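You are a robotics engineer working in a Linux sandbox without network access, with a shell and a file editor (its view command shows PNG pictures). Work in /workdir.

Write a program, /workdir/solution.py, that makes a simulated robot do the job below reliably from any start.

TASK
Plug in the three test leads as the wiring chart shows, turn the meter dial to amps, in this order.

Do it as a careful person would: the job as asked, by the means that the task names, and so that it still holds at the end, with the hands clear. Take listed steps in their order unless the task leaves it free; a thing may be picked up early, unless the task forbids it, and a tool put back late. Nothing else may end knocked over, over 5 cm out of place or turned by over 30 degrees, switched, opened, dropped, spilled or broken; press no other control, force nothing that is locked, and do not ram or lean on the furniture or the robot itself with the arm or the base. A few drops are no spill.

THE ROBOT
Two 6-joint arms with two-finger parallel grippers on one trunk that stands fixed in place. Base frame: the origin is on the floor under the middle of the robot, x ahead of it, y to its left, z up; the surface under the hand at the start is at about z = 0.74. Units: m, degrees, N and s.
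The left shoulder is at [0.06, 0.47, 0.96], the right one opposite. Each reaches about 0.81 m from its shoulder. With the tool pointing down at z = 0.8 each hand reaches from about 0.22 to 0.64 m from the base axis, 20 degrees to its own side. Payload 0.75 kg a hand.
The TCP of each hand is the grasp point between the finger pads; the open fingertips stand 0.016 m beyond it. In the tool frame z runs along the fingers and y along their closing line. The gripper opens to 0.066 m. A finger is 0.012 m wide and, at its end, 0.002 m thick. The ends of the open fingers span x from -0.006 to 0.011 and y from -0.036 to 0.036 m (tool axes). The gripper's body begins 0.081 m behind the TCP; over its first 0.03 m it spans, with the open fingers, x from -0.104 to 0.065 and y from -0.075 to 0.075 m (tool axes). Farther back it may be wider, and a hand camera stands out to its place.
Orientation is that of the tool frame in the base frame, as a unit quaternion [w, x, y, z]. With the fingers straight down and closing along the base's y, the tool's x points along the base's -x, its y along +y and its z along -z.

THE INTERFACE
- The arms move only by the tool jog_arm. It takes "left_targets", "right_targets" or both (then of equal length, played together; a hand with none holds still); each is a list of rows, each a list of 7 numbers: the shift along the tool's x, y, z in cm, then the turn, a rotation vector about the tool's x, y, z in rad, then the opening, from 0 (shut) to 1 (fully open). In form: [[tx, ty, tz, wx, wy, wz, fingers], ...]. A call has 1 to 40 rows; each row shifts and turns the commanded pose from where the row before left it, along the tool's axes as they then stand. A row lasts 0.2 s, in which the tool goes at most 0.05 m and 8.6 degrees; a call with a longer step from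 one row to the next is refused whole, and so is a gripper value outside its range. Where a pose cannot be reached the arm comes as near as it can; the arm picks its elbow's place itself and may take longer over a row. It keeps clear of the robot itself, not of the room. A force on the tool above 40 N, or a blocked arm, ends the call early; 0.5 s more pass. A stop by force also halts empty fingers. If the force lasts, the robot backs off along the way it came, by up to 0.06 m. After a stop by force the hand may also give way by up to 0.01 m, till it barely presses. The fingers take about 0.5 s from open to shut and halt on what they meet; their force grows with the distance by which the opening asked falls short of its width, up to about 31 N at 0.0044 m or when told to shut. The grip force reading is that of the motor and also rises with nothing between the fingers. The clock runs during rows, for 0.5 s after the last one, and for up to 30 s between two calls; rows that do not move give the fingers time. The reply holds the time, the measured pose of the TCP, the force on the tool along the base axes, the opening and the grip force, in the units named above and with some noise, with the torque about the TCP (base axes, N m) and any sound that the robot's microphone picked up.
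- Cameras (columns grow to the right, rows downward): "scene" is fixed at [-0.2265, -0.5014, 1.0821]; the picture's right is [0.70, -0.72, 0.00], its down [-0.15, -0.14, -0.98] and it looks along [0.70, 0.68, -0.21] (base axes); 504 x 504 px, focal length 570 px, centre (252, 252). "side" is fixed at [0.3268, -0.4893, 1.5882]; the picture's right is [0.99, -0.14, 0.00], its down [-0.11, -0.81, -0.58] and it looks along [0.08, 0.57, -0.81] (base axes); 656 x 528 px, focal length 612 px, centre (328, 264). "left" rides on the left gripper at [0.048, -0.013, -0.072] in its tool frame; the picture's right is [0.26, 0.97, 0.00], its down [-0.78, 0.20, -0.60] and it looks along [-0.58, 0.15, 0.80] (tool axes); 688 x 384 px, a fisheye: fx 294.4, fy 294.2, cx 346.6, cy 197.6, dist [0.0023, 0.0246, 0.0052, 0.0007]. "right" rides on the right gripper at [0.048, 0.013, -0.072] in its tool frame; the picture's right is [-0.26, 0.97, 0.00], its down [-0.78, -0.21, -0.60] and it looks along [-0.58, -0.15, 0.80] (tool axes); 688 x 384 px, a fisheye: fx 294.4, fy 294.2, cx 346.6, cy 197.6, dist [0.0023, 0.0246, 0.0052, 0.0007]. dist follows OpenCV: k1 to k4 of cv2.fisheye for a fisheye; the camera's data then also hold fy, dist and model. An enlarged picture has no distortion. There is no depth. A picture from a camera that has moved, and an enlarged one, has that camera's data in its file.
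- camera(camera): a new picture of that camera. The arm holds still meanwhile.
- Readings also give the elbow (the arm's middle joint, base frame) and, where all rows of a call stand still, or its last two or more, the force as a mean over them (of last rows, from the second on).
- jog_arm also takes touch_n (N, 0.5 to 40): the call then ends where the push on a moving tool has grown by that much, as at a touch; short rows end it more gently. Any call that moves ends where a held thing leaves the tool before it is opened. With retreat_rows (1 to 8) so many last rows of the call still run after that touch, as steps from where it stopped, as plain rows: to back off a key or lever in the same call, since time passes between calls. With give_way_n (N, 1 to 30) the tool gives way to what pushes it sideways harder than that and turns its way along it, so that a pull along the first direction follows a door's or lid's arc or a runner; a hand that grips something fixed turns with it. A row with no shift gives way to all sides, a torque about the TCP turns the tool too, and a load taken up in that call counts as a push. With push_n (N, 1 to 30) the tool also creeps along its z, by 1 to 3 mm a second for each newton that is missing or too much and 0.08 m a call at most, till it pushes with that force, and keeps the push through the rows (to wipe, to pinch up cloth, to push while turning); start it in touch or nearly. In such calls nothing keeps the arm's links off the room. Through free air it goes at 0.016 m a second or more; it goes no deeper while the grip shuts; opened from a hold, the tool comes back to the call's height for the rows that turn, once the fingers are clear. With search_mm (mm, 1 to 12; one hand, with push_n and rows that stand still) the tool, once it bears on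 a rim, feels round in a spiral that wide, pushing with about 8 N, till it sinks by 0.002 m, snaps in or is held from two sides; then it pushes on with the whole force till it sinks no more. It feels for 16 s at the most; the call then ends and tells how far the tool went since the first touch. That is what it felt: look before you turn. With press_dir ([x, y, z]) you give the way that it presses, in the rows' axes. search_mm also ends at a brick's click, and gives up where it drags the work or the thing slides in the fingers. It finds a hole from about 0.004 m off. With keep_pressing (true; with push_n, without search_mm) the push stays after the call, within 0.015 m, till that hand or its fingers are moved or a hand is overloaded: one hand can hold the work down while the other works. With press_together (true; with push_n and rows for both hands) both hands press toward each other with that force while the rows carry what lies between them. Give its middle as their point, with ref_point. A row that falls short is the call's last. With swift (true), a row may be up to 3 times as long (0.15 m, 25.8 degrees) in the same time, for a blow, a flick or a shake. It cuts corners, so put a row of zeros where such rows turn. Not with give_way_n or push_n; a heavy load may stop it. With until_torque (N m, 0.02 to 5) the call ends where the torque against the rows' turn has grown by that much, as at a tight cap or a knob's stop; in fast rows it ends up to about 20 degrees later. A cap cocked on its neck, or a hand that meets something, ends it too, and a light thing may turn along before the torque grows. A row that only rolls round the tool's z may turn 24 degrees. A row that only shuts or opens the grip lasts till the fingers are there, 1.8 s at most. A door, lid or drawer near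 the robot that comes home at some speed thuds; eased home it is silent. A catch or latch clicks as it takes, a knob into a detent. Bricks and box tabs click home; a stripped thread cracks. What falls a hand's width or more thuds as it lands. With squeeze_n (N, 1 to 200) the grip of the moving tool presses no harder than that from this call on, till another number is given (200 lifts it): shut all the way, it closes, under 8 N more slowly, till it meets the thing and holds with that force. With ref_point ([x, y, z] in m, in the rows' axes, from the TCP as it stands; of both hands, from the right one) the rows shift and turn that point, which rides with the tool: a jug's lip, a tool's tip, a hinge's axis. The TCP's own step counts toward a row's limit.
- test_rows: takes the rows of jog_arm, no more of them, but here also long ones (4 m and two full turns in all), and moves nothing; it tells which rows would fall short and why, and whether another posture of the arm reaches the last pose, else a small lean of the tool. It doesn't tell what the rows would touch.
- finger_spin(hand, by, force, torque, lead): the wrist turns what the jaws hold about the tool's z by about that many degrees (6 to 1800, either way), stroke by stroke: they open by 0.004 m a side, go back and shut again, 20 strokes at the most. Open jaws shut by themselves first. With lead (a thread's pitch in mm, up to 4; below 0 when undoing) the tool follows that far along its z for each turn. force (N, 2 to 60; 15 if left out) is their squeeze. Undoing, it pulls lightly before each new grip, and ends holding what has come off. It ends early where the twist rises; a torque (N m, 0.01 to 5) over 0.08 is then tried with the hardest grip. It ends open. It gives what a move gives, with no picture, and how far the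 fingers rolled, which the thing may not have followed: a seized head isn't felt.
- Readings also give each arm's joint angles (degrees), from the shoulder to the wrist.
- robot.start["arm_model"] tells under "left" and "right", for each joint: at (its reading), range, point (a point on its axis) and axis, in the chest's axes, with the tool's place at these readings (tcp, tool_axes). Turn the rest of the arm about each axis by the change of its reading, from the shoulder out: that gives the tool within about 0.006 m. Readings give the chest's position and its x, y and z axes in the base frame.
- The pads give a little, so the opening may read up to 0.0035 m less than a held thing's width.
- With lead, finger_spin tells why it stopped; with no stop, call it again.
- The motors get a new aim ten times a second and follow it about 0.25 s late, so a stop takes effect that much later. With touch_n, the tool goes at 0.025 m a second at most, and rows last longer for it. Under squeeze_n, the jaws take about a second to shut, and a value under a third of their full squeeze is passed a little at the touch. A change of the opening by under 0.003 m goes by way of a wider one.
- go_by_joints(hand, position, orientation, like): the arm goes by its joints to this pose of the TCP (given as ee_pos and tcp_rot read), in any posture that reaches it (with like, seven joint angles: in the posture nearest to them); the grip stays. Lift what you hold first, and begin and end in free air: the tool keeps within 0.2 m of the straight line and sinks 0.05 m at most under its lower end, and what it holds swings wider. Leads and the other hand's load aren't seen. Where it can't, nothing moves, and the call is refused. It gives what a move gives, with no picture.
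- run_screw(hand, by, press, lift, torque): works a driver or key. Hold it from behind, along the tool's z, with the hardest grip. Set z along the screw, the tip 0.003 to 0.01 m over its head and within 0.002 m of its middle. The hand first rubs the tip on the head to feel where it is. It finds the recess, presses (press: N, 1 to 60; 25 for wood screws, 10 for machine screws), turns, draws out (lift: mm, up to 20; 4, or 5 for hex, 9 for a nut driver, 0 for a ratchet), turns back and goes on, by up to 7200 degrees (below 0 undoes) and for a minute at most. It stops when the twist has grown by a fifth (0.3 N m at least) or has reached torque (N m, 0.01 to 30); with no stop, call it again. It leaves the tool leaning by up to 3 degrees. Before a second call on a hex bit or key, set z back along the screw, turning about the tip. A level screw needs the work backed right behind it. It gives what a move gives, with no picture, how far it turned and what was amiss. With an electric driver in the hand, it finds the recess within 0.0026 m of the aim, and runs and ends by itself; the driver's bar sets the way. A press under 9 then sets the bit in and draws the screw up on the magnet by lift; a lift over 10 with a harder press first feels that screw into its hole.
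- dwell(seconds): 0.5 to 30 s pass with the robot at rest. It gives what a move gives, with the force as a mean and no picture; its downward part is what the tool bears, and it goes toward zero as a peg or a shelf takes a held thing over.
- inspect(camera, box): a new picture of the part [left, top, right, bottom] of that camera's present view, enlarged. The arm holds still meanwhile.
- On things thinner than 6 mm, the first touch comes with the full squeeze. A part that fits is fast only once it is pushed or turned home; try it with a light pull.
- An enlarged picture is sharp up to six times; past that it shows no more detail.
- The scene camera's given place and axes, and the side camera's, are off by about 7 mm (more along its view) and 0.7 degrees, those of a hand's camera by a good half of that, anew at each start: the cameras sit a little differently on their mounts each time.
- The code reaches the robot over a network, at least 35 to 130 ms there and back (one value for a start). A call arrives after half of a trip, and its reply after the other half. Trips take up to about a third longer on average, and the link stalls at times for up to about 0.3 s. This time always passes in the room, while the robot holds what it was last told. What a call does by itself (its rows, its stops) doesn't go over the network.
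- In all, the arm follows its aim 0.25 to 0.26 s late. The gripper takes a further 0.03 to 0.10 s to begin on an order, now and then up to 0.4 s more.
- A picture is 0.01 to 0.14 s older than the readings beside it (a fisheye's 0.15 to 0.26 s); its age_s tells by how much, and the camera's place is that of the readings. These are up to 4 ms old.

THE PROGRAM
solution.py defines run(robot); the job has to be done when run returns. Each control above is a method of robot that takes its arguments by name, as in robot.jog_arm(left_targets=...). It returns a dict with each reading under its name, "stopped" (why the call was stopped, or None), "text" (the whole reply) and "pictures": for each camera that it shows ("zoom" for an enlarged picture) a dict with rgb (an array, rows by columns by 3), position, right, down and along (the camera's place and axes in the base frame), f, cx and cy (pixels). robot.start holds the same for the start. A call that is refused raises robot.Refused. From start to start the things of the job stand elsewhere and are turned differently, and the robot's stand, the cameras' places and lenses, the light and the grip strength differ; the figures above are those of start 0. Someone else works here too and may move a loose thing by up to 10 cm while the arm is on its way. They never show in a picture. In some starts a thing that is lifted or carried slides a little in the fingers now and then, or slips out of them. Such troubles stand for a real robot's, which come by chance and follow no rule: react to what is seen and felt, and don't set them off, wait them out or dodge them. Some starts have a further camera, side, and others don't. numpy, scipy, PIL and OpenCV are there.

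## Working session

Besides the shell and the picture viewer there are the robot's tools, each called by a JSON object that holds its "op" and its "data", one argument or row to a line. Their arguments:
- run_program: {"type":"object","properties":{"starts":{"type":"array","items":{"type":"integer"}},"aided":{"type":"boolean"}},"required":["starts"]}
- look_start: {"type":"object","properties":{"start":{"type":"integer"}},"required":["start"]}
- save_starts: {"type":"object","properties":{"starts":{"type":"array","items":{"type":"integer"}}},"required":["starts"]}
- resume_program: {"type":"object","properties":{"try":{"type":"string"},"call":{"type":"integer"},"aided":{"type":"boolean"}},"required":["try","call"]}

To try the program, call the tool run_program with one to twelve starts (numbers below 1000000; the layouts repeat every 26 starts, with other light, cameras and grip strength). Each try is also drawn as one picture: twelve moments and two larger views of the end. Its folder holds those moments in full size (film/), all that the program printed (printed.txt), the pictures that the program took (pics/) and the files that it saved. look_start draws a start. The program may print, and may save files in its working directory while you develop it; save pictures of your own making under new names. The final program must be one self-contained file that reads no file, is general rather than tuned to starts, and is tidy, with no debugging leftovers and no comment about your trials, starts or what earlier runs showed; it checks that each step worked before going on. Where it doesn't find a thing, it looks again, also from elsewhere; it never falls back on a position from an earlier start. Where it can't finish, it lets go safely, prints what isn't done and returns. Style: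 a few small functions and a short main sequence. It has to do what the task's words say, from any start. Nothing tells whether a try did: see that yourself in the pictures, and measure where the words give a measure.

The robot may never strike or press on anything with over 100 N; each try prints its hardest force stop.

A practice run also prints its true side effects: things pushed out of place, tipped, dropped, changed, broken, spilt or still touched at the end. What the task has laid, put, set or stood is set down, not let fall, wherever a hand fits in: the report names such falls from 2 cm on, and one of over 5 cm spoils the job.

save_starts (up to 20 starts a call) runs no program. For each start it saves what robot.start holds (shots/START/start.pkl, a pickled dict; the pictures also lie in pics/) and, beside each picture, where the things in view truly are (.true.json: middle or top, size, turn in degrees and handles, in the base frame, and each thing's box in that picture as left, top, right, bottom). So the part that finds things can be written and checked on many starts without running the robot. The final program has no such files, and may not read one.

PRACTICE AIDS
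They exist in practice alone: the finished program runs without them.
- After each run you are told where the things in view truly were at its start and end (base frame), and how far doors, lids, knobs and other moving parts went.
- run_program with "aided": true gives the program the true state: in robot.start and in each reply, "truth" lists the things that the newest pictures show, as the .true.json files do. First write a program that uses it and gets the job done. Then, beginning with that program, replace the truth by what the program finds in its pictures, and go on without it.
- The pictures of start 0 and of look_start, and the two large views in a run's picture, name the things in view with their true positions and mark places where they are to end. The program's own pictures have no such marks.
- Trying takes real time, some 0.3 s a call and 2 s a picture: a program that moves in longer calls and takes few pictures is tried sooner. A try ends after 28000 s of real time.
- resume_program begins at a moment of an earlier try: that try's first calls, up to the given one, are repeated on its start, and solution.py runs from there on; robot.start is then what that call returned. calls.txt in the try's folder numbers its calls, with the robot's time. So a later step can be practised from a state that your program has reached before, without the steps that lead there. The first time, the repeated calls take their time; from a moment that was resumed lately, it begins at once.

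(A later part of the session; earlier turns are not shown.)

```bash
cd /workdir && cat src/p5_job.py
```

```text
# ---------------------------------------------------------------- looking and getting about

WIDE, CLOSE = [186, 0, 506, 320], [216, 50, 476, 310]
FINGERTIPS = shift(2.5, 0, 16)
INSIDE = 3  # a pin that is deeper than this has found the hole
FLAT = (20, 20, 20, 0.5, 0.5, 20)
LIKELY = {"black": 0.53, "yellow": 0.57, "red": 0.62}


class Hand(Arm):
    """An arm with its camera, at work on the bench."""

    def __init__(self, robot, side, bench):
        super().__init__(robot, side)
        self.bench, self.other = bench, None
        self.rest_pose = shift(260, -400 * self.sign, 1050) @ turn(y=180)
        self.mount, self.mount_score = None, 0.45
        self.load = None  # the plug in the fingers, as it lay, and the tool's pose as it was taken

    def see(self, box, palette=tones):
        view = View(self.robot.inspect(camera=self.side, box=box)["pictures"]["zoom"], palette)
        if self.mount_score < 0.7 and self.width > 40:
            self.find_mount(view)
        if self.mount is not None:
            view.pose = self.pose @ self.mount
        note(pose=view.pose, tool=self.pose)  #D
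        return view

    def find_mount(self, view):
        """Work out where the camera truly sits, from where it sees the fingertips."""
        look = fingertips(self.width)
        guesses = [self.pose @ FINGERTIPS @ shift(-0.55 * z, 0, z) for z in range(-12, 13, 4)]
        score, tips = view.align(look, view.search(look, guesses, 14, 0.8)[0], (0.8, 0.3), (20, 20, 20, 0.05, 0.05, 0.5))
        say("mount", self.side, round(score, 2), place(inv(self.pose @ FINGERTIPS) @ tips))  #D
        if score > self.mount_score:
            self.mount, self.mount_score = FINGERTIPS @ inv(tips) @ view.pose, score

    def travel(self, goal, *onward):
        """Go to the goal, high enough to clear what stands on the way, with the other arm out of it."""
        if goal is not self.rest_pose:
            self.other.park()
        for height in max(self.pose[2, 3], goal[2, 3]) + np.arange(0, 200, 30):
            stops = [raised(self.pose, height), raised(goal, height)]
            if height > 990 or all(self.bench.clearance(self.forward(joints)) > 25 for joints in self.line(*stops)):
                break
        self.move(*[stop for stop, end in zip(stops, (self.pose, goal)) if distance(stop, end) > 1], goal, *onward)

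    def park(self):
        if distance(self.pose, self.rest_pose) > 30:
            self.travel(self.rest_pose)

    def look_at(self, point, slant=0):
        """Look down at a point of the bench, and note the devices and the loose plugs that show."""
        self.forget_tilt()
        self.opening = FULL_OPENING
        target = shift(*point[:2], TABLE + 20) @ turn(z=0.7 * heading(point[:2] - self.shoulder[:2]))
        poses = [target @ turn(y=195 - tilt) @ shift(78, 20 * self.sign, -230)
                 for tilt in sorted(range(0, 66, 5), key=lambda tilt: abs(tilt - slant))]
        self.travel(max(poses, key=lambda pose: min(0, self.slack(pose), pose[0, 3] - 190)))
        view = self.see(WIDE)
        faces = sorted(((*find_face(view, device), device) for device in FACES), key=lambda found: -found[0])
        say("   faces", [(d, round(sc, 2)) for sc, _, d in faces])  #D
        faces = {device: pose for score, pose, device in faces if score > (0.4 if device in self.bench.unseen else 0.5)}
        self.bench.unseen -= set(faces)
        fix = next((self.level(upright(device, pose), UP) for device, pose in faces.items()), np.eye(4))
        view.pose = fix @ view.pose
        self.bench.faces.update({device: standing(device, fix @ pose) for device, pose in faces.items()})
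        seated = [self.bench.socket(*socket) @ shift(-15) for socket in self.bench.filled]
        plugs = [plug for plug in find_plugs(view) if all(view.apart(plug.pose, pose) > 15 for pose in seated)]
        self.bench.plugs = plugs + [old for old in self.bench.plugs if not any(
            new.colour == old.colour and distance(new.pose, old.pose) < 60 for new in plugs)]
        self.forget_tilt()
        say("LOOK", self.side, point[:2], {d: brief(self.bench.faces[d]) for d in faces}, [f"{p.colour} {p.score:.2f} {brief(p.pose)}" for p in plugs])  #D
        return plugs


def upright(device, face):
    return face[:3, 1 if device == "supply" else 2]


def standing(device, face):
    """The nearest pose in which the device stands flat on the table."""
    pose = shift(*place(face)[:2], TABLE) @ turn(z=heading(face[:, 0]))
    return pose @ (turn(x=90) if device == "supply" else shift(z=-BODIES[device][0][2]))


def find_face(view, device):
    if device == "supply":
        guesses = [shift(*view.ground(TABLE + 70)) @ turn(z=yaw) @ turn(x=90) @ shift(0, -70, depth)
                   for yaw in range(-150, -29, 15) for depth in range(-160, 161, 40)]
    else:
        guesses = [shift(*view.ground(TABLE - BODIES[device][0][2])) @ turn(z=yaw) for yaw in range(-160, -19, 5)]
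    return view.align(FACES[device], view.search(FACES[device], guesses, 180, 3)[0], (3, 1.5, 0.8), (20, 20, 20, 10, 10, 10))


def find_plugs(view):
    table = shift(*view.ground(TABLE + 6))
    reach, yaws = 0.7 * distance(view.pose, table), np.array([turn(z=yaw) for yaw in range(0, 360, 12)])
    fits, plugs = [], []
    for colour, look in PLUGS.items():
        guesses = view.search(look, table @ yaws, reach, 2, count=5)
        guesses += [view.search(look, spot @ yaws, 10, 2)[0] for spot in view.spots(colour, table, reach)]
        fits += [(*view.align(look, guess @ turn(z=flip), (1.5, 0.8), FLAT), colour)
                 for guess in guesses if view.colour(guess) == colour for flip in (0, 180)]
    for score, pose, colour in sorted(fits, key=lambda fit: -fit[0]):
        if score > LIKELY[colour] - 0.08 and all(view.apart(pose, plug.pose) > 9 for plug in plugs):
            plugs.append(Plug(score - LIKELY[colour], colour, pose))
    return plugs


def nearest(hands, point):
    return min(hands, key=lambda hand: norm(hand.shoulder[:2] - point[:2]))


def find_devices(hands, bench):
    """Look for each unseen device where it last stood, and then along the back of the bench."""
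    for device, face in list(bench.faces.items()):
        if device in bench.unseen:
            nearest(hands, place(face)).look_at(place(face), 25)
    for slant, x, y in grid((25, 40), (540, 620, 460), (190, 20, -170, -300, -60, 320)):
        if not bench.unseen:
            return
        nearest(hands, (x, y)).look_at(np.array([x, y]), int(slant))
    raise Trouble("a device wasn't found")


def find_plug(hands, bench, colour, side):
    """Look for a lead's loose plug where one was seen, then on this side of the bench (1 is left), then all over."""
    places = np.vstack([grid([370], (190, 60, 320, -60, -190, -320)), grid([490, 270], (200, 350, 50, -90, -230, -370))])
    for slant, needed in ((10, 0), (0, -0.04), (35, -0.08)):
        hints = [place(plug.pose) for plug in bench.plugs if plug.colour == colour and plug.score > needed - 0.04]
        for point in [*sorted(hints, key=lambda at: -side * at[1]), *places * (1, side)]:
            plugs = nearest(hands, point).look_at(point, slant)
            found = [plug for plug in plugs if plug.colour == colour and plug.score > needed]
            if found:
                return max(found, key=lambda plug: side * plug.pose[1, 3])
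    raise Trouble(f"no loose {colour} plug was found")


# ---------------------------------------------------------------- handling plugs


def sight_plug(hand, colour, guess, reach):
    view, look = hand.see(CLOSE), PLUGS[colour]
    guesses = [guess @ turn(z=yaw) for yaw in range(-20, 21, 10)]
    score, pose = view.align(look, view.search(look, guesses, reach, 1.2)[0], (1.2, 0.6, 0.3), FLAT)
    say("sight", colour, round(score, 2), brief(pose), place(inv(guess) @ pose), rotation_vector(inv(guess) @ pose))  #D
    note(plug=pose, colour=colour)  #D
    if score < LIKELY[colour] - 0.2 or view.colour(pose) != colour:
        raise Trouble(f"the {colour} plug isn't where it was seen")
    return pose


def pick_up(hand, plug, hold):
    """Take a lying plug; returns its pose in the tool's frame."""
    hand.bench.tried[hand.side, tuple(hold)] += 1
    hand.opening, grip = 56, grasp(*hold)
    height = next((h for h in range(100, 160, 15) if hand.bench.clearance(above(plug.pose @ grip, h)) > 20), 160)
    hand.travel(above(plug.pose @ grip, height))
    first, start = sight_plug(hand, plug.colour, plug.pose, 30), place(hand.pose)
    hand.opening = 36
    hand.move(above(first @ grip, height - 15), above(first @ grip, 30))
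    pose = sight_plug(hand, plug.colour, first, 14)
    way = place(hand.pose) - start
    pose = shift(*place(hand.level(place(first) - place(pose) + way, way) @ pose)) @ turn(z=heading(pose[:, 0]))
    say("tilt", rotation_vector(hand.tilt))  #D
    hand.opening = 22 + 0.35 * abs(hold.yaw - squared(hold))
    hand.move(above(pose @ grip, 14), step=10)
    touch_down(hand, pose @ grip)
    hand.grip(14)  # The fingers slip off whatever lies beside the plug, and can then reach the table.
    touch_down(hand, hand.pose)
    hand.load = plug._replace(pose=pose), hand.pose
    hand.grip(0)
    held = inv(grasp(heading([-hand.pose[2, 2], hand.pose[2, 0]]), 0, squared(hold))) @ shift(z=1.6 - abs(hold.side) / 12)
    hand.move(above(hand.pose, 18), step=10)
    say("width", hand.width)  #D
    check_grip(hand)
    held = sight_held(hand, plug.colour, held)
    hand.bench.plugs = [other for other in hand.bench.plugs if other is not plug]
    hand.move(above(hand.pose, 70))
    hand.forget_tilt()
    return held


def advance(hand, held, frame, step, free):
    """Step a held frame along this frame's x axis until it meets something; up to `free` that is unlikely."""
    axis, drag = frame[:3, 0], 9
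    depth = depth_in(hand, held, frame)
    for _ in range(12):
        hand.nudge(held, frame @ shift(depth + step), axis)
        trace("step", hand, held, frame)  #D
        before, depth = depth, depth_in(hand, held, frame)
        if -hand.force @ axis > drag + 6 or hand.strain(held) @ axis > (3.5 if depth > free else 6):
            return
        drag = np.clip(-hand.force @ axis, 3, drag)
        if before + 0.7 * step < depth < free:
            hand.tare()


def touch_down(hand, tool):
    """Lower the hand to this pose, and on until it bears lightly on what is under it."""
    frame = shift(*place(tool @ FINGERTIPS)) @ turn(y=90)
    tips = inv(tool) @ frame
    advance(hand, tips, frame, 3.8, -5)
    hand.press(tips, hand.pose @ tips, 2)
    trace("down", hand, tips, frame)  #D


def sight_held(hand, colour, held):
    """The pose of the plug in the fingers, from the outline of its front against the mat."""
    view, look = hand.see(CLOSE, hues), PLUGS[colour]._replace(window=(8, 36, -10, 10))
    score, pose = view.align(look, view.search(look, [hand.pose @ held], 9, 0.3)[0], (0.3, 0.15), (10, 10, 0.01, 0.01, 0.01, 0.3))
    say("in hand", round(score, 2), place(inv(hand.pose @ held) @ pose), rotation_vector(inv(hand.pose @ held) @ pose)[2].round(1), "free z", place(inv(pose) @ view.align(look, pose, (.3, .15), (10, 10, 10, .01, .01, 1))[1])[2].round(1))  #D
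    note(plug=pose, colour=colour)  #D
    return inv(hand.pose) @ pose if score > 0.25 else held


def check_grip(hand):
    if not 9 < hand.width < 13.5:
        raise Trouble("the plug isn't in the fingers")


def lay_down(hand, tool):
    plug, taken = hand.load
    hand.travel(above(tool, 70), above(tool, 24))
    touch_down(hand, tool)
    hand.relax()
    hand.grip(24)
    hand.load = None
    hand.bench.plugs.append(plug._replace(pose=tool @ inv(taken) @ plug.pose))
    hand.move(above(hand.pose, 90))


def sight_socket(hand, socket, bearing, reach):
    """Find the socket from close by, level the hand by its device, and return the frame of its mouth."""
    device, bench = socket[0], hand.bench
    view, look, face = hand.see(WIDE), FACES[device]._replace(window=SOCKET_ROWS[device]), bench.faces[device]
    row = shift(y=SOCKETS[device][socket[1]][1])
    guesses = [face @ row @ shift(z=z) @ turn(z=yaw) @ inv(row) for yaw, z in grid((-6, 0, 6), range(-18, 19, 6))
               if max(abs(yaw), abs(z)) < reach / 2]
    score, face = view.align(look, view.search(look, guesses, reach, 1.2)[0], (1.2, 0.6, 0.3))
    if score < 0.35: say("LOW socket", score)  #D
    if score < 0.35:
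        raise Trouble(f"the {device} isn't where it was seen")
    note(face=face, socket=socket)  #D
    old = bench.socket(*socket, bearing)  #D
    bench.faces[device] = hand.level(upright(device, face), UP) @ face
    say("socket", round(score, 2), "moved", place(inv(old) @ bench.socket(*socket, bearing)), "tilt", rotation_vector(hand.tilt))  #D
    return bench.socket(*socket, bearing)


def depth_in(hand, pin, mouth):
    return place(inv(mouth) @ hand.pose @ pin)[0]


def push_home(hand, pin, mouth):
    """Push harder and harder, at last with a wiggle, unless the pin stands on the face or has snapped home."""
    start = inv(mouth) @ hand.pose @ pin
    for stroke, force in enumerate(range(3, 24, 2)):
        depth = depth_in(hand, pin, mouth)
        if hand.snapped or (depth < INSIDE and force > 9) or depth > PIN_LENGTH + 10:
            break
        wiggle = turn(*2.5 * np.roll(CIRCLE[9 * stroke % 36], 1))
        attitude = wiggle if force > 13 else np.eye(4) if depth > 8 else start
        hand.press(pin, mouth @ tilted(shift(depth, *start[1:3, 3]), attitude[:3, :3]), force)
        trace(f"push {force}", hand, pin, mouth)  #D
    hand.press(pin, hand.pose @ pin, 7 if hand.snapped else 1.5)


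def as_felt(hand, pin, mouth):
    """A picture leaves open how far off the pin's tip is; where it met the face early, it is that much farther."""
    eye, tip = (place(inv(mouth) @ hand.pose @ frame) for frame in (hand.mount, pin))
    say("touch", tip)  #D
    return shift(*(place(pin) - place(hand.mount)) * np.clip(tip[0], -4, 0) / (eye[0] - tip[0])) @ pin


def feed(hand, pin, socket, bearing):
    """Set the pin into the socket and push it home; if it lands on the face, lift it and aim a little differently."""
    for aim in ((0, 0.3), (0, 0.8), (0, -1.2), (0.8, 2), (-1, 0), (1, -2)):
        mouth = hand.bench.socket(*socket, bearing) @ shift(0, *aim)
        hand.move(mouth @ shift(-20) @ inv(pin), mouth @ shift(-11) @ inv(pin), step=10)
        hand.nudge(pin, mouth @ shift(-7), mouth[:3, 0])
        hand.tare()
        check_grip(hand)
        mouth = sight_socket(hand, socket, bearing, 8)
        note(pin=pin)  #D
        advance(hand, pin, mouth @ shift(0, *aim), 2.5, -3.5)
        push_home(hand, pin, mouth)
        if hand.snapped or depth_in(hand, pin, mouth) > INSIDE:
            break
        pin = as_felt(hand, pin, mouth)
    for _ in range(3):
        if not hand.snapped and depth_in(hand, pin, mouth) > INSIDE:
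            say("REGRIP")  #D
            hand.grip(15)  # It sticks askew; a new grip lets it line up with the hole.
            hand.grip(0)
            push_home(hand, pin, mouth)


def plug_in(hand, held, socket):
    bench = hand.bench
    mark(bench, hand, held=held, socket=socket)  #D
    bearing = bench.best_bearing(hand, socket, inv(held))[1]
    pin, mouth = held @ PIN_TIP, bench.socket(*socket, bearing)
    say("INSERT", socket, hand.side, "bearing", np.round(bench.best_bearing(hand, socket, inv(held))), hand.inverse(mouth @ inv(pin)).round())  #D
    hand.travel(shift(*mouth[:3, :3] @ (-30, 0, 25)) @ facing(mouth, pin), facing(mouth, pin))
    check_grip(hand)
    sight_socket(hand, socket, bearing, 40)
    hand.snapped = False
    with contextlib.suppress(Trouble):
        feed(hand, pin, socket, bearing)
    with contextlib.suppress(Trouble):  #D
        say("RESULT", socket, hand.snapped)  #D
        seen = sight_socket(hand, socket, bearing, 4)  #D
        note(pin=pin, done=hand.snapped)  #D
        say("pin at", place(inv(seen) @ hand.pose @ pin), rotation_vector(inv(seen) @ hand.pose @ pin))  #D
    hand.relax()
    mouth = bench.socket(*socket, bearing)
    if hand.snapped or depth_in(hand, pin, mouth) > INSIDE:  # Pulling it out again would lift the device.
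        hand.load = None
        hand.grip(19)
    if not hand.snapped:
        raise Trouble(f"the plug didn't go into {socket[0]} {socket[1]}")
    bench.filled.add(socket)
    bench.tried.clear()
    hand.move(hand.pose @ shift(z=-30), shift(z=40) @ hand.pose @ shift(z=-70), step=12)
    hand.forget_tilt()


def connect(hands, bench, colour):
    """Plug in a loose end of a lead, or lay it where it can be taken; true once both ends are in."""
    sockets = [socket for socket in WIRING[colour] if socket not in bench.filled]
    anchor = next((bench.socket(*socket) for socket in WIRING[colour] if socket in bench.filled), None)
    plug = find_plug(hands, bench, colour, 1 if sockets[0] == WIRING[colour][0] else -1)
    socket = sockets[0 if plug.pose[1, 0] > 0 else -1]
    plan = bench.plan_plugging(hands, plug.pose, socket)
    if plan:
        hand, hold = plan
        say("PICK", colour, brief(plug.pose), hand.side, "for", socket, np.array(hold))  #D
        plug_in(hand, pick_up(hand, plug, hold), socket)
    else:
        hand, hold, spot = bench.plan_shifting(hands, plug.pose, socket, anchor)
        say("SHIFT", colour, brief(plug.pose), hand.side, "to", brief(spot), np.array(hold))  #D
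        pick_up(hand, plug, hold)
        lay_down(hand, spot)
    return bench.filled >= set(WIRING[colour])


# ---------------------------------------------------------------- the dial


def sight_dial(hand, reach):
    """Find the meter from above; returns how far its dial stands turned from OFF."""
    view, look, face = hand.see(WIDE), FACES["meter"], hand.bench.faces["meter"]
    guesses = [face @ shift(z=z) @ turn(z=yaw) for yaw in range(-15, 16, 5) for z in (-12, 0, 12)]
    score, face = view.align(look, view.search(look, guesses, reach, 1.5)[0], (1.5, 0.8, 0.5))
    if score < 0.35:
        raise Trouble("the meter isn't where it was seen")
    guesses = [face @ DIAL_TOP @ turn(z=180 - angle) for angle in range(-6, 142, 3)]
    pointer = view.search(DIAL, guesses, 1.5, 0.5)[0]
    note(dial=pointer)  #D
    say("dial", round(score, 2), "moved", place(inv(hand.bench.faces["meter"]) @ face), rotation_vector(inv(hand.bench.faces["meter"]) @ face), "angle", -heading(-(inv(face) @ pointer)[:, 0]))  #D
    hand.bench.faces["meter"] = hand.level(upright("meter", face), UP) @ face
    return -heading(-(inv(face) @ pointer)[:, 0])


def turn_dial(hands, bench):
    """Straddle the dial's bar and roll the wrist; true if the dial then points at amps."""
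    hand = nearest(hands, place(bench.faces["meter"]))

    def fork(angle, height, aside=0):
        """The tool with its fingertips this far above the bar, leaning no more than the arm's reach demands."""
        top = bench.faces["meter"] @ DIAL_TOP
        axis = np.cross(place(top) - hand.shoulder, UP)
        leans = [turn(*axis * lean / norm(axis))[:3, :3] for lean in range(0, 30, 2)]
        lean = next((lean for lean in leans if hand.inverse(tilted(top @ turn(x=180), lean))[2] > 46), leans[-1])
        return tilted(top @ shift(aside, 0, height) @ turn(z=-angle) @ turn(x=180), lean) @ inv(FINGERTIPS)

    hand.opening = FULL_OPENING
    hand.travel(fork(0, 70, 60))
    angle = sight_dial(hand, 60)
    if angle < AMPS - 8:
        # Shut fingers come in from the side, so that no cable gets between them, and they leave the same way.
        hand.grip(2)
        hand.move(fork(0, 14, 50), fork(0, 12), fork(angle, 10), step=15)
        hand.grip(23)
        for height in (3, -4, -9):
            hand.nudge(FINGERTIPS, fork(angle, height) @ FINGERTIPS, UP)
        say("at dial", place(inv(fork(angle, -9)) @ hand.pose), hand.strain(FINGERTIPS), hand.pose[:3, 2].round(2).tolist())  #D
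        hand.grip(10)
        for _ in range(3):
            with contextlib.suppress(Trouble):
                angle = rotation_vector(inv(fork(0, -9)) @ hand.pose)[2]
                hand.move(*[fork(turned, -9) for turned in np.linspace(angle, AMPS + 6, 24)])
                break
        say("turned", place(inv(fork(AMPS, -9)) @ hand.pose), rotation_vector(inv(fork(AMPS, -9)) @ hand.pose), hand.width, hand.force)  #D
        hand.relax()
        hand.grip(23)
        hand.move(shift(z=28) @ hand.pose, step=15)
        hand.move(fork(0, 21), fork(0, 24, 50), fork(0, 70, 60), step=15)
        hand.grip(FULL_OPENING)
        angle = sight_dial(hand, 30)
    hand.forget_tilt()
    return angle >= AMPS - 8


AMPS = 135
# The wiring chart: each lead's sockets, the left one first.
WIRING = {"black": (("supply", "-"), ("jig", "-")),
          "yellow": (("jig", "+"), ("meter", "COM")),
          "red": (("supply", "+"), ("meter", "A"))}


def let_go(hand):
    """After a mishap, lay a held plug back where it came from and lift the hand clear."""
    if distance(hand.pose, hand.rest_pose) < 30:
        return
    try:
        hand.relax()
        hand.forget_tilt()
        if not (hand.load and hand.width > 2):
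            hand.load = None
            hand.grip(19)
        hand.move(hand.pose @ shift(z=-20), shift(z=30) @ hand.pose @ shift(z=-35), step=15)
        if hand.adrift:
            hand.rebase()
        if hand.load:
            lay_down(hand, hand.load[1])
    finally:
        hand.load = None
        hand.grip(24)


def persist(step, hands, bench, *details):
    """Repeat a step until it says that it is done, looking anew after each mishap."""
    mishaps = (Trouble, hands[0].robot.Refused)
    for _ in range(9):
        try:
            find_devices(hands, bench)
            mark(bench, hands[0])  #D
            if step(hands, bench, *details):
                return True
        except mishaps as mishap:
            print(f"Trying again: {mishap}")
            say(f"TROUBLE #{SPY[0].n}", mishap)  #D
            bench.unseen = set(FACES)
            for hand in hands:
                with contextlib.suppress(*mishaps):
                    let_go(hand)
    return False


def run(robot):
    bench = Bench()
    hands = [Hand(robot, side, bench) for side in ("left", "right")]
    hands[0].other, hands[1].other = hands[::-1]
    restore(bench, hands)  #D
    if all(persist(connect, hands, bench, colour) for colour in WIRING) and persist(turn_dial, hands, bench):
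        print("All three leads are plugged in, and the dial points at amps.")
        say("ALL DONE")  #D
    else:
        empty = [" ".join(socket) for sockets in WIRING.values() for socket in sockets if socket not in bench.filled]
        print("Not done:", ", ".join([f"the plug for {socket}" for socket in empty] + ["the dial"]))
    for hand in hands:
        with contextlib.suppress(Trouble, robot.Refused):
            hand.park()
```

```bash
cd /workdir && cat tools/brief.sh; cat tools/show.sh; cat src/dbg.py; cat tools/ov.py; cat tools/lib.py; cat tools/resume.sh tools/build.sh
```

```text
for d in /workdir/runs/$1*; do echo "== $d"; grep -v "^  \|^sight\|^socket\|^tilt\|^MARK\|^mount\|^closed\|heard: snap\|^at plug\|^LOOK\|^width 1[01]" $d/out.txt | cut -c1-220; done
# usage: show.sh RUNGLOB
for d in /workdir/runs/$1*; do echo "== $d"; grep -v "^   " $d/out.txt; done

# ================================================================ development aids
import builtins, pickle, time, traceback
np.set_printoptions(precision=1, suppress=True, linewidth=200)
LOG = []; SPY = []; CALLS = []
def say(*a):
    with open("out.txt", "a") as f: builtins.print(*a, file=f)
def note(**k): LOG[-1].update({a: np.array(b) if isinstance(b, np.ndarray) else b for a, b in k.items()})
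def brief(T): return "(%d %d %d|%d)" % (*place(T).round(), heading(T[:, 0]))
def trace(tag, hand, held, frame): say("  " + tag, place(inv(frame) @ hand.pose @ held), rotation_vector(inv(frame) @ hand.pose @ held).round().astype(int), "s", (hand.strain(held) @ frame[:3, :3]).round().astype(int), "F", (-hand.force @ frame[:3, :3]).round().astype(int))
STATE = None
def mark(bench, hand, **extra):
    say("MARK", SPY[0].n, 't', SPY[0].last['time'])
    pickle.dump((SPY[0].n, dict(bench.__dict__, plugs=[tuple(p) for p in bench.plugs]), {h.side: {k: (tuple(v[0]), v[1]) if k == 'load' and v else v for k, v in h.__dict__.items() if k not in ('robot', 'bench', 'other')} for h in (hand, hand.other)}, hand.side, extra), open(f'state{SPY[0].n}.pkl', 'wb'))
def restore(bench, hands):
    if STATE:
        import base64
        SPY[0].n, b, hs, side, extra = pickle.loads(base64.b64decode(STATE))
        bench.__dict__.update(b, plugs=[Plug(*p) for p in b['plugs']])
        for h in hands: h.__dict__.update(hs[h.side]); h.load = h.load and (Plug(*h.load[0]), h.load[1])
        if extra: plug_in(hands[side == 'right'], **extra)
class Spy:
    def __init__(s, robot):
        s.r = robot; s.Refused = robot.Refused; s.n = 0; s.t0 = time.time(); SPY.append(s)
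        s.start = s.last = robot.start if 'time' in robot.start else robot.dwell(seconds=0.5)
    def __getattr__(s, name):
        def call(**k):
            if s.last['time'] > 800: raise RuntimeError('too long')
            r = getattr(s.r, name)(**k); s.n += 1
            if 'time' in r:
                s.last = r; d = k.get('hand', 'left' if 'left_targets' in k else 'right')
                extra = [l for l in r['text'].split('\n') if l and not l.startswith(('time:', 'left_', 'right_', 'chest', 'stops so far', 'left joints', 'right joints'))]
                say(f"   #{s.n} {d[0]}{len(k.get(d+'_targets',[]))} t={r['time']} rt={time.time()-s.t0:.0f} p={np.multiply(r[d+'_ee_pos'],1000)} q={np.delete(r[d+'_joint angles'],2).round().astype(int)} F={np.array(r[d+'_wrist_force'])} w={r[d+'_width']*1000:.1f}")
                if extra or r['stopped']: say(f"EVENT #{s.n}", r['stopped'] or '', [e for e in extra if e != r['stopped']])
            for key, p in r.get('pictures', {}).items():
                q = dict(p); q['rgb'] = None
                LOG.append(dict(n=s.n, key=key, args=k, pic=q, truth=r.get('truth'), state={a: b for a, b in s.last.items() if a not in ('pictures', 'text', 'truth')}))
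                say(f"   #{s.n} pic")
            return r
        return call
_run = run
def run(robot):
    try: _run(Spy(robot))
    except Exception: say("CRASH", traceback.format_exc()[-700:])
    finally:
        say("END t", SPY[0].last['time'], "rt", round(time.time() - SPY[0].t0)); pickle.dump(LOG, open('log.pkl', 'wb')); pickle.dump(CALLS, open('calls.pkl', 'wb'))
# usage: ov.py RUN cols size n n n ...   overlays of the logged fits
from lib import *
run=glob.glob('runs/'+sys.argv[1]+'*')[0]; cols=int(sys.argv[2]); size=int(sys.argv[3]); ns=sys.argv[4:]
ims=[]
E={l['n']:l for l in entries(run)}
for a in ns:
    raw=a.endswith('r'); full=a.endswith('f'); n=int(a.rstrip('rf'))
    l=E[n]; v=view(l); v.pose=l.get('pose',v.pose); it=[]
    if 'plug' in l: it.append((PLUGS[l['colour']],l['plug']))
    if 'pin' in l: it.append((PLUGS['red'],l['tool']@l['pin']@inv(PIN_TIP)))
    if 'face' in l: it.append((FACES[l['socket'][0]],l['face']))
    if 'dial' in l: it.append((DIAL,l['dial']))
    crop=None if full or not it else 1.3
    if raw: it=[(it[0][0]._replace(parts=[]),it[0][1])]
    im=overlay(v,it,crop,size,1.4)
    cv2.putText(im,str(n),(5,15),0,.5,(0,255,255)); ims.append(im)
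while len(ims)%cols: ims.append(0*ims[0])
cv2.imwrite('v/o.png',np.vstack([np.hstack(ims[i:i+cols]) for i in range(0,len(ims),cols)]))
import json,glob,pickle,sys,time,os
exec(''.join(open(f).read() for f in sorted(glob.glob('src/p[0-9]*.py'))))
from mont import mont
np.set_printoptions(precision=1, suppress=True, linewidth=200)
def entries(run):
    log=pickle.load(open(run+'/log.pkl','rb'))
    fs=[f for f in sorted(glob.glob(run+'/pics/*.png')) if '/000_' not in f]
    fs=fs[len(fs)-len(log):]
    for l,f in zip(log,fs): l['file']=f
    return log
def view(l):
    p=dict(l['pic']);p['rgb']=cv2.imread(l['file'])[...,::-1];return View(p)
def tool(l):
    s=l['args']['camera'];T=shift(*np.multiply(l['state'][s+'_ee_pos'],1000));T[:3,:3]=Rotation.from_quat(np.roll(l['state'][s+'_tcp_rot'],-1)).as_matrix();return T
def truth(run):
    T=pickle.load(open(run+'/truth.pkl','rb'));F={};PL=[]
    for t in T:
        D=shift(*np.multiply(t['centre'][:2],1000),740)@turn(z=t.get('yaw',0))
        if t['name']=='bench supply':F['supply']=D@shift(y=-90)@turn(x=90)
        if t['name']=='test jig':F['jig']=D@shift(z=30)
        if t['name']=='orange multimeter':F['meter']=D@shift(z=36)
    for c in('black','yellow','red'):
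        Ld=[t for t in T if t['name']==c+' test lead']
        for t in T:
            if t['name']==c+' banana plug' and Ld:
                p=np.array(t['centre'])*1000;e=min(np.array(Ld[0]['corners'])*1000,key=lambda e:norm(e-p))
                if all(norm(p-place(o))>8 for _,o in PL): PL.append((c,shift(*p)@turn(z=heading(p-e))))
    return F,PL
def proj(v,P):
    u=carry(inv(v.pose),P)@v.lens.T;return u[...,:2]/u[...,2:]
def overlay(v,items,crop=None,size=300,gain=1):
    im=cv2.convertScaleAbs(v.rgb[...,::-1],alpha=gain);o=np.zeros(2);k=size/im.shape[0]
    if crop:
        look,pose=items[0][:2];w=look.window;u=proj(v,carry(pose,grid(w[:2],w[2:],[0])));c=(u.min(0)+u.max(0))/2;h=np.ptp(u,axis=0).max()/2*crop;o=c-h;k=size/2/h
    im=cv2.warpAffine(blur(im,max(.01,.4/k)),np.array([[k,0,-o[0]*k],[0,k,-o[1]*k]]),(size,size),flags=cv2.INTER_CUBIC)
    for it in items:
        for _,p in it[0].parts:
            cv2.polylines(im,[cv2.convexHull(np.int32((proj(v,carry(it[1],p))-o)*k*16))],True,(255,255,0),1,cv2.LINE_AA,4)
        if len(it)>2: cv2.putText(im,it[2],tuple(int(x) for x in np.clip((proj(v,place(it[1]))-o)*k+[10,0],0,size-30)),0,.45,(255,255,255))
    return im
RUNS=sorted(glob.glob('runs/015_*')+glob.glob('runs/016_*'))
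def flat(v,pose,w,k):
    seen=inv(v.pose)@pose;W=v.lens@seen[:3,[0,1,3]]@[[1/k,0,w[0]],[0,1/k,w[2]],[0,0,1]]
    return cv2.warpPerspective(v.rgb[...,::-1],W,(int((w[1]-w[0])*k),int((w[3]-w[2])*k)),flags=cv2.WARP_INVERSE_MAP|cv2.INTER_CUBIC)
def marks(im,w,k,step=5):
    im=np.ascontiguousarray(np.uint8(np.clip(im,0,255)))
    for x in range(-200,200,step):
        for y in range(-200,200,step):
            cv2.drawMarker(im,(int((x-w[0])*k),int((y-w[2])*k)),(255,255,0),0,3 if x and y else 7)
        if x%(2*step)==0:
            cv2.putText(im,str(x),(int((x-w[0])*k)-8,12),0,.35,(0,255,255));cv2.putText(im,str(x),(0,int((x-w[2])*k)+4),0,.35,(0,255,255))
    return im
def cview(run,l):
    v=view(l);v.pose=tool(l)@pickle.load(open('dev/mounts.pkl','rb'))[run,l['args']['camera']];return v
def scatter(pts,xr,yr,title,step=0.5,size=260):
    im=np.full((size,size,3),255,np.uint8); f=lambda x,y:(int((x-xr[0])/(xr[1]-xr[0])*size),int(size-(y-yr[0])/(yr[1]-yr[0])*size))
    for g in np.arange(-40,41)*step:
        c=(0,0,0) if g==0 else (215,215,215); cv2.line(im,f(g,yr[0]),f(g,yr[1]),c); cv2.line(im,f(xr[0],g),f(xr[1],g),c)
    for x,y,c in pts: cv2.circle(im,f(x,y),1,c,-1)
    cv2.putText(im,title,(3,12),0,.4,(0,0,0)); cv2.rectangle(im,(0,0),(size-1,size-1),(0,128,0)); return im
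# usage: resume.sh RUN CALL : builds a solution.py that starts from that mark
cd /workdir; echo "STATE = '$(base64 -w0 runs/$1*/state$2.pkl)'" > /tmp/state.py; sh tools/build.sh /tmp/state.py
cd /workdir; cat src/p[0-9]*.py src/dbg.py $@ > solution.py; python3 -c "import ast;ast.parse(open('solution.py').read())"
```

```bash
cd /workdir && sh tools/brief.sh 031 2>&1 | cut -c1-170 | head -230
```

```text
== /workdir/runs/031_start0
PICK black (470 286 742|73) left for ('supply', '-') [ 40.   0. -24.]
in hand 0.55 [ 0.1 -0.1 -0. ] -0.4 free z -6.4
INSERT ('supply', '-') left bearing [ 6. 60.] [ 39.  31. 123. -95.  42. -76.]
RESULT ('supply', '-') True
pin at [14.8  0.1 -0. ] [-1.2 -1.6  1.8]
PICK black (417 -53 749|-78) left for ('jig', '-') [ 40.   0. -12.]
in hand 0.44 [-8.2  0.7 -0. ] -0.3 free z -1.1
INSERT ('jig', '-') left bearing [  4. -90.] [ 44.  40.  96. -99.  21. 119.]
touch [-1.3  1.1 -1.4]
RESULT ('jig', '-') True
pin at [15.3 -0.   5.4] [ 1.  -2.7 -0.8]
PICK yellow (390 366 747|87) left for ('jig', '+') [40.  0.  0.]
in hand 0.57 [-1. -0. -0.] -0.5 free z -2.9
INSERT ('jig', '+') left bearing [ 10. -70.] [ 52.  49.  75. -62.  46. 101.]
RESULT ('jig', '+') True
pin at [15.6  0.1 -0.1] [-0.4 -0.4 -1.5]
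PICK yellow (369 7 765|165) right for ('meter', 'COM') [ 33.  -7. -24.]
in hand 0.44 [-2.7  0.5 -0. ] 0.3 free z 0.9
INSERT ('meter', 'COM') right bearing [  9. -90.] [ 56.  54.  68. -68.  58. 111.]
RESULT ('meter', 'COM') True
pin at [15.5  0.1  1.1] [ 0.2 -0.4 -0.7]
PICK red (326 365 746|84) left for ('supply', '+') [40.  0.  0.]
in hand 0.6 [-0.2 -0.1 -0. ] -0.6 free z -2.5
INSERT ('supply', '+') left bearing [ 7. 60.] [ 48.  35. 115. -83.  46. -81.]
RESULT ('supply', '+') True
pin at [15.4 -0.6  0.3] [-0.9 -1.6 -0.5]
PICK red (311 -138 747|-93) right for ('meter', 'A') [40.  0. 12.]
in hand 0.58 [-0.9 -0.7 -0. ] -0.7 free z -3.8
INSERT ('meter', 'A') right bearing [3. 0.] [ 32.  48.  75.  65.  38. -95.]
LOW socket 0.1378554924035209
TROUBLE #261 the meter isn't where it was seen
PICK red (309 -136 750|-80) right for ('meter', 'A') [40.  0.  0.]
in hand 0.48 [ 0.3 -0.3 -0. ] -0.3 free z -2.5
INSERT ('meter', 'A') right bearing [3. 0.] [ 31.  48.  76.  67.  37. -96.]
LOW socket 0.18086010510782555
TROUBLE #307 the meter isn't where it was seen
PICK red (307 -136 750|-82) right for ('meter', 'A') [40.  0.  0.]
in hand 0.47 [ 0.4 -0.1 -0. ] -0.2 free z -2.3
INSERT ('meter', 'A') right bearing [3. 0.] [ 31.  48.  76.  66.  37. -95.]
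LOW socket 0.17157807959965596
TROUBLE #353 the meter isn't where it was seen
PICK red (304 -137 750|-83) right for ('meter', 'A') [ 40.   0. -12.]
in hand 0.47 [ 2.3  0.3 -0. ] 0.2 free z -1.3
INSERT ('meter', 'A') right bearing [3. 0.] [ 31.  48.  76.  67.  37. -96.]
LOW socket 0.16702719200370608
TROUBLE #400 the meter isn't where it was seen
PICK red (296 -138 759|-99) left for ('meter', 'A') [40.  0.  0.]
in hand 0.46 [ 0.1 -0.4  0. ] 0.2 free z 0.3
INSERT ('meter', 'A') left bearing [   2. -100.] [ 55.  57.  59. -57.  30.  74.]
REGRIP
REGRIP
REGRIP
RESULT ('meter', 'A') False
pin at [28.4 -0.1  5. ] [ 1.9 -4.1 -0.9]
TROUBLE #479 the plug didn't go into meter A
CRASH ^^^^^^^^^^^^^^^^^^^^
RuntimeError: too long

END t 803.5 rt 1100
== /workdir/runs/031_start14
PICK black (421 -2 740|-104) left for ('jig', '-') [40.  0. 12.]
EVENT #21 stopped in row 1 (left hand): the force on the tool passed its limit at 40 N (the readings are from after the stop); the commanded pose is now the measured one 
TROUBLE #21 the left arm stopped early
SHIFT black (518 416 743|77) left to (390 365 757|77) [-26.   0.   0.]
in hand 0.2 [ 6.4  0.2 -0. ] 0.0 free z -6.2
PICK black (396 370 741|71) left for ('supply', '-') [40.  0.  0.]
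in hand 0.55 [-1.4  0.3 -0. ] 0.1 free z -3.5
INSERT ('supply', '-') left bearing [ 6. 60.] [ 40.  31. 123. -89.  43. -77.]
RESULT ('supply', '-') True
pin at [15.   0.1  1. ] [-0.4 -0.4  0.4]
PICK black (427 42 735|-108) left for ('jig', '-') [40.  0. 24.]
in hand 0.57 [-0.7  0.3 -0. ] -0.2 free z -2.6
INSERT ('jig', '-') left bearing [ 12. -90.] [ 54.  39.  96. -74.  43. 117.]
RESULT ('jig', '-') True
pin at [15.9 -0.2  0.8] [ 0.3 -2.8 -0.4]
PICK yellow (314 238 746|74) left for ('jig', '+') [40.  0.  0.]
in hand 0.65 [-0.6  0.2 -0. ] 0.5 free z -2.6
INSERT ('jig', '+') left bearing [ 11. -80.] [ 57.  51.  71. -58.  61. 108.]
RESULT ('jig', '+') True
pin at [15.8 -0.   0.1] [ 0.7 -0.1 -0.3]
PICK yellow (266 -112 745|-150) right for ('meter', 'COM') [40.  0.  0.]
in hand 0.72 [ 1.3 -0.4 -0. ] -0.7 free z -2.3
INSERT ('meter', 'COM') right bearing [ 13. -90.] [ 59.  53.  67. -59.  62. 105.]
RESULT ('meter', 'COM') True
pin at [15.7 -0.8  0.2] [-0.4 -0.4 -0.1]
PICK red (259 370 743|98) left for ('supply', '+') [40.  0. 12.]
in hand 0.68 [-0.8  0.2 -0. ] -0.1 free z -2.8
INSERT ('supply', '+') left bearing [ 7. 70.] [ 44.  31. 119. -82.  38. -76.]
RESULT ('supply', '+') True
pin at [15.3 -0.1  0.2] [-0.7 -1.3  0.9]
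PICK red (332 -136 744|-85) right for ('meter', 'A') [40.  0. 12.]
in hand 0.72 [ 0.3 -0.5  0. ] -0.1 free z -3.3
INSERT ('meter', 'A') right bearing [  2. -90.] [ 61.  58.  55. -55.  65.  99.]
touch [ 1.3 -1.6 -0.2]
RESULT ('meter', 'A') True
pin at [15.9 -0.5  0. ] [-0.2  0.2 -0.5]
dial 0.64 moved [ 9.3  9.6 -5.6] [ 2.5  0.3 -2.5] angle 6.6349410922960115e-15
at dial [-1.  -0.1 -1.1] [-1.4 -3.1 -4.9] [0.19, 0.15, -0.97]
EVENT #355 stopped in row 8 (right hand): the held thing left the tool; the commanded pose is now the measured one []
EVENT #356  ['heard: click, click, click']
turned [ 0.3  1.8 -0.6] [-0.5 -0.4  4.5] 12.9 [14.8 12.5  0.6]
EVENT #360 stopped in row 29 (right hand): the force on the tool passed its limit at 40 N (the readings are from after the stop); the commanded pose is now the measured o
TROUBLE #360 the right arm stopped early
EVENT #363 stopped in row 6 (right hand): the force on the tool passed its limit at 40 N (the readings are from after the stop); the commanded pose is now the measured on
EVENT #365 stopped in row 7 (right hand): the force on the tool passed its limit at 40 N (the readings are from after the stop); the commanded pose is now the measured on
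TROUBLE #365 the right arm stopped early
dial 0.61 moved [-58.1   4.1   8.3] [ 2.7 15.9  0.7] angle 138.00000000000003
ALL DONE
END t 608.8 rt 821
== /workdir/runs/031_start2
PICK black (315 212 736|109) left for ('supply', '-') [40.  0.  0.]
in hand 0.53 [-2.2  0.2 -0. ] -0.6 free z -4.9
INSERT ('supply', '-') left bearing [12. 90.] [ 41.  43.  89. -57.  48. -69.]
touch [ 0.7 -0.6  0.1]
touch [ 0.5 -1.1  0.1]
touch [-0.1 -0.7 -1.5]
RESULT ('supply', '-') True
pin at [15.   0.3  1.7] [-0.6 -0.7  0.6]
PICK black (428 -173 737|-91) right for ('jig', '-') [40.  0. 24.]
in hand 0.45 [-4.1 -0.5 -0. ] -0.4 free z -6.0
INSERT ('jig', '-') right bearing [  2. -80.] [ 52.  60.  52. -43.  29.  56.]
touch [-2.8 -1.  -2.1]
touch [ 0.4  2.5 -0.2]
touch [ 1.8 -1.1 -3.3]
touch [ 1.4 -0.1 -0.1]
RESULT ('jig', '-') True
pin at [14.4 -1.1  3.9] [-0.1 -0.7  0.5]
PICK yellow (388 347 747|88) left for ('jig', '+') [40.  0.  0.]
in hand 0.55 [-2.5  0.2 -0. ] 0.5 free z -3.0
INSERT ('jig', '+') left bearing [   1. -170.] [ 36.  56.  60.  48.  29. -66.]
LOW socket 0.11386480797544385
TROUBLE #203 the jig isn't where it was seen
PICK yellow (389 348 748|92) left for ('jig', '+') [ 40.   0. -12.]
in hand 0.43 [-1.3 -0.2 -0. ] -0.1 free z -1.5
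INSERT ('jig', '+') left bearing [   0. -170.] [ 37.  56.  59.  46.  30. -63.]
touch [-0.2 -1.3 -2.1]
touch [ 1.7 -0.9  0.2]
touch [ 0.2  1.2 -2. ]
touch [-1.  -0.4  5.7]
touch [-3.2 -0.3 -1.9]
touch [1.5 2.6 0.3]
RESULT ('jig', '+') False
pin at [-2.8  3.4  7.9] [-0.6 -0.3  0.5]
TROUBLE #317 the plug didn't go into jig +
PICK yellow (394 355 747|97) left for ('jig', '+') [40.  0. 12.]
in hand 0.46 [3.1 0.2 0. ] 0.1 free z -0.9
INSERT ('jig', '+') left bearing [   3. -180.] [ 34.  57.  56.  50.  40. -75.]
LOW socket 0.16371356261664846
TROUBLE #366 the jig isn't where it was seen
PICK yellow (400 368 754|134) left for ('jig', '+') [ 40.   0. -24.]
width 15.6
TROUBLE #409 the plug isn't in the fingers
PICK yellow (402 372 755|121) left for ('jig', '+') [26.  0.  0.]
width 15.299999999999999
TROUBLE #450 the plug isn't in the fingers
PICK yellow (402 370 757|131) left for ('jig', '+') [ 40.   0. -24.]
in hand 0.5 [ 3.3 -0.4 -0. ] -0.3 free z -2.1
INSERT ('jig', '+') left bearing [   2. -180.] [ 34.  57.  55.  50.  40. -74.]
LOW socket 0.1263321744961058
TROUBLE #497 the jig isn't where it was seen
PICK yellow (416 385 755|137) left for ('jig', '+') [40.  0. 24.]
width 0.0
TROUBLE #538 the plug isn't in the fingers
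CRASH on.py", line 1025, in persist
RuntimeError: too long

END t 801.4 rt 1036
== /workdir/runs/031_start5
PICK black (424 73 738|94) left for ('supply', '-') [ 26. -14. -24.]
EVENT #21 stopped in row 1 (left hand): the held thing left the tool; the commanded pose is now the measured one []
TROUBLE #21 the left arm stopped early
PICK black (427 73 739|81) left for ('supply', '-') [ 33. -14. -24.]
in hand 0.55 [-0.7  0.2 -0. ] 0.1 free z -3.9
INSERT ('supply', '-') left bearing [ 1. 80.] [  38.   36.  100.  -49.   20. -127.]
RESULT ('supply', '-') True
pin at [17.   0.5  2.8] [ 0.6 -2.6  0.4]
PICK black (396 -125 738|-77) right for ('jig', '-') [40.  0. 24.]
in hand 0.58 [-0.9  0.5 -0. ] -0.2 free z -4.6
INSERT ('jig', '-') right bearing [  7. -80.] [ 47.  54.  64. -58.  30.  77.]
RESULT ('jig', '-') True
pin at [15.7 -0.2 -0.5] [-0.4 -1.  -1.8]
PICK yellow (472 65 749|93) right for ('jig', '+') [ 40.   0. -12.]
in hand 0.51 [-1.6 -0.2  0. ] -0.6 free z -3.0
INSERT ('jig', '+') right bearing [ 10. -90.] [ 46.  52.  69. -63.  36.  88.]
RESULT ('jig', '+') True
pin at [15.7  0.   1.6] [-0.4 -1.1  0.5]
PICK yellow (483 -290 746|-79) right for ('meter', 'COM') [ 26.   0. -12.]
in hand 0.57 [-3.  -0.2 -0. ] -0.5 free z -2.7
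INSERT ('meter', 'COM') right bearing [  8. -90.] [  48.   36.  114. -115.   45.  149.]
RESULT ('meter', 'COM') True
pin at [16.  -0.2  2.4] [-1.  -1.5  0.2]
PICK red (320 -259 748|-87) right for ('meter', 'A') [40.  0.  0.]
in hand 0.67 [ 0.5 -0.3  0. ] -0.5 free z -3.1
INSERT ('meter', 'A') right bearing [   4. -130.] [ 54.  48.  75. -54.  70. 116.]
RESULT ('meter', 'A') True
pin at [13.2 -0.8  1.9] [-0.7  0.7  0.3]
PICK red (300 218 752|123) left for ('supply', '+') [40.  0.  0.]
in hand 0.73 [-0.6  0.3 -0. ] 0.1 free z -2.9
INSERT ('supply', '+') left bearing [ 6. 60.] [  53.   43.   94.  -74.   41. -105.]
RESULT ('supply', '+') True
pin at [15.7  0.8  2.9] [-1.6 -3.6  2.2]
dial 0.61 moved [17.4 -1.1 -6.9] [ 1.9 -1.2 -2.4] angle 6.000000000000015
at dial [0.7 1.2 1.9] [-2.3  0.  -3.4] [-0.01, -0.01, -1.0]
EVENT #296  ['heard: click, click, click']
turned [2.4 1.2 2.9] [-0.3  0.1  5.1] 11.1 [20.6 11.8  5.5]
dial 0.51 moved [-0.3 -2.8 -0. ] [-0.2  0.1 -0.1] angle 135.0
ALL DONE
END t 503.6 rt 672
== /workdir/runs/031_start7
PICK black (465 301 745|89) left for ('supply', '-') [ 40. -14. -24.]
in hand 0.6 [-0.3 -0.4 -0. ] -0.3 free z -1.8
INSERT ('supply', '-') left bearing [11. 80.] [ 44.  34. 108. -62.  45. -73.]
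REGRIP
RESULT ('supply', '-') True
pin at [17.7  0.1 -3.4] [-1.4 -2.5  1.2]
PICK black (415 -117 740|-88) left for ('jig', '-') [40.  0. 12.]
in hand 0.44 [ 0.2  0.  -0. ] -0.4 free z -3.8
INSERT ('jig', '-') left bearing [  11. -110.] [ 53.  52.  68. -58.  54. 101.]
touch [ 1.   0.9 -0.7]
RESULT ('jig', '-') True
pin at [15.6 -0.1 -0.4] [ 1.   0.  -0.5]
PICK yellow (418 379 746|97) left for ('jig', '+') [26.  0.  0.]
in hand 0.53 [-0.7 -0.  -0. ] -0.5 free z -4.2
INSERT ('jig', '+') left bearing [  -1. -120.] [ 55.  58.  67. -83.  52. 117.]
touch [ 0.5  1.4 -0.3]
RESULT ('jig', '+') True
LOW socket 0.18754002876951673
SHIFT yellow (470 59 750|-97) left to (404 -92 756|-37) [40.  0. 15.]
in hand 0.52 [-1.   0.1 -0. ] 0.3 free z -3.4
```

```bash
cd /workdir && sh tools/brief.sh 031 2>&1 | cut -c1-150 | tail -n +231 | grep -v "^in hand\|^pin at"
```

```text
PICK yellow (418 -81 755|6) right for ('meter', 'COM') [ 40.   0. -12.]
INSERT ('meter', 'COM') right bearing [  9. -90.] [ 52.  45.  84. -66.  48. 110.]
touch [-1.1 -0.9 -0.6]
RESULT ('meter', 'COM') True
PICK red (303 353 745|92) left for ('supply', '+') [40.  0.  0.]
INSERT ('supply', '+') left bearing [13. 90.] [ 47.  37. 100. -61.  41. -68.]
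RESULT ('supply', '+') True
PICK red (336 -164 743|-84) right for ('meter', 'A') [40.  0.  0.]
INSERT ('meter', 'A') right bearing [3. 0.] [  28.   43.   85.   67.   38. -101.]
LOW socket 0.17261136845726863
TROUBLE #343 the meter isn't where it was seen
PICK red (336 -172 747|-76) right for ('meter', 'A') [ 40.   0. -12.]
INSERT ('meter', 'A') right bearing [3. 0.] [  28.   42.   85.   66.   38. -100.]
LOW socket 0.17044512147658422
TROUBLE #389 the meter isn't where it was seen
PICK red (337 -174 752|-94) right for ('meter', 'A') [40.  0. 12.]
INSERT ('meter', 'A') right bearing [   3. -110.] [ 55.  58.  54. -52.  73. 105.]
touch [ 2.7 -0.7 -0.4]
REGRIP
REGRIP
REGRIP
RESULT ('meter', 'A') False
TROUBLE #485 the plug didn't go into meter A
CRASH ^^^^^^^^^^^^^^^^^^^^^^^^^^^^^^^^^^^^^^
RuntimeError: too long

END t 805.0 rt 1173
== /workdir/runs/031_start9
PICK black (411 305 739|82) left for ('supply', '-') [ 40. -14. -24.]
EVENT #22 stopped in row 1 (left hand): the held thing left the tool; the commanded pose is now the measured one []
TROUBLE #22 the left arm stopped early
PICK black (411 305 738|76) left for ('supply', '-') [ 40. -14. -12.]
EVENT #45 stopped in row 1 (left hand): the held thing left the tool; the commanded pose is now the measured one []
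TROUBLE #45 the left arm stopped early
PICK black (411 304 740|75) left for ('supply', '-') [ 40.   0. -24.]
INSERT ('supply', '-') left bearing [15. 90.] [ 53.  37. 102. -57.  51. -57.]
touch [-1.1 -1.5 -0.6]
RESULT ('supply', '-') True
PICK black (376 -103 742|-95) left for ('jig', '-') [40.  0.  0.]
INSERT ('jig', '-') left bearing [  11. -110.] [ 57.  55.  63. -61.  52.  98.]
RESULT ('jig', '-') True
PICK yellow (371 231 746|84) left for ('jig', '+') [40.  0.  0.]
INSERT ('jig', '+') left bearing [  -4. -190.] [ 37.  56.  61.  57.  36. -80.]
LOW socket 0.12261120916787864
TROUBLE #173 the jig isn't where it was seen
PICK yellow (376 236 750|122) left for ('jig', '+') [ 26. -14. -12.]
INSERT ('jig', '+') left bearing [  -1. -120.] [ 58.  60.  62. -83.  46. 110.]
touch [-0.6  0.6 -1.5]
touch [ 2.3 -1.1  2.2]
touch [ 1.7  1.2 -3.9]
touch [ 1.6 -2.4  5. ]
touch [ 0.7 -0.5  0.5]
touch [-0.9  0.4  0.4]
RESULT ('jig', '+') False
TROUBLE #292 the plug didn't go into jig +
PICK yellow (380 241 751|127) left for ('jig', '+') [ 26. -14. -24.]
INSERT ('jig', '+') left bearing [   0. -120.] [ 59.  60.  62. -83.  48. 110.]
RESULT ('jig', '+') True
LOW socket 0.21754039166259687
PICK yellow (338 -93 750|-121) left for ('meter', 'COM') [40.  0. 12.]
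INSERT ('meter', 'COM') left bearing [   1. -110.] [ 60.  61.  51. -49.  29.  63.]
RESULT ('meter', 'COM') True
PICK red (304 311 742|94) left for ('supply', '+') [40.  0.  0.]
INSERT ('supply', '+') left bearing [13. 90.] [ 54.  45.  84. -50.  57. -67.]
touch [-0.1 -2.2 -0.7]
RESULT ('supply', '+') True
PICK red (367 -188 743|-80) right for ('meter', 'A') [40.  0.  0.]
INSERT ('meter', 'A') right bearing [3. 0.] [  30.   39.   94.   77.   36. -109.]
LOW socket 0.16881359065042587
TROUBLE #478 the meter isn't where it was seen
PICK red (369 -186 750|-73) right for ('meter', 'A') [ 40.   0. -12.]
width 14.7
TROUBLE #518 the plug isn't in the fingers
CRASH ^^^^^^^^^^^^^^^^^^^^^^^^^^^^^^^^^^^^^^
RuntimeError: too long

END t 800.5 rt 1017
```

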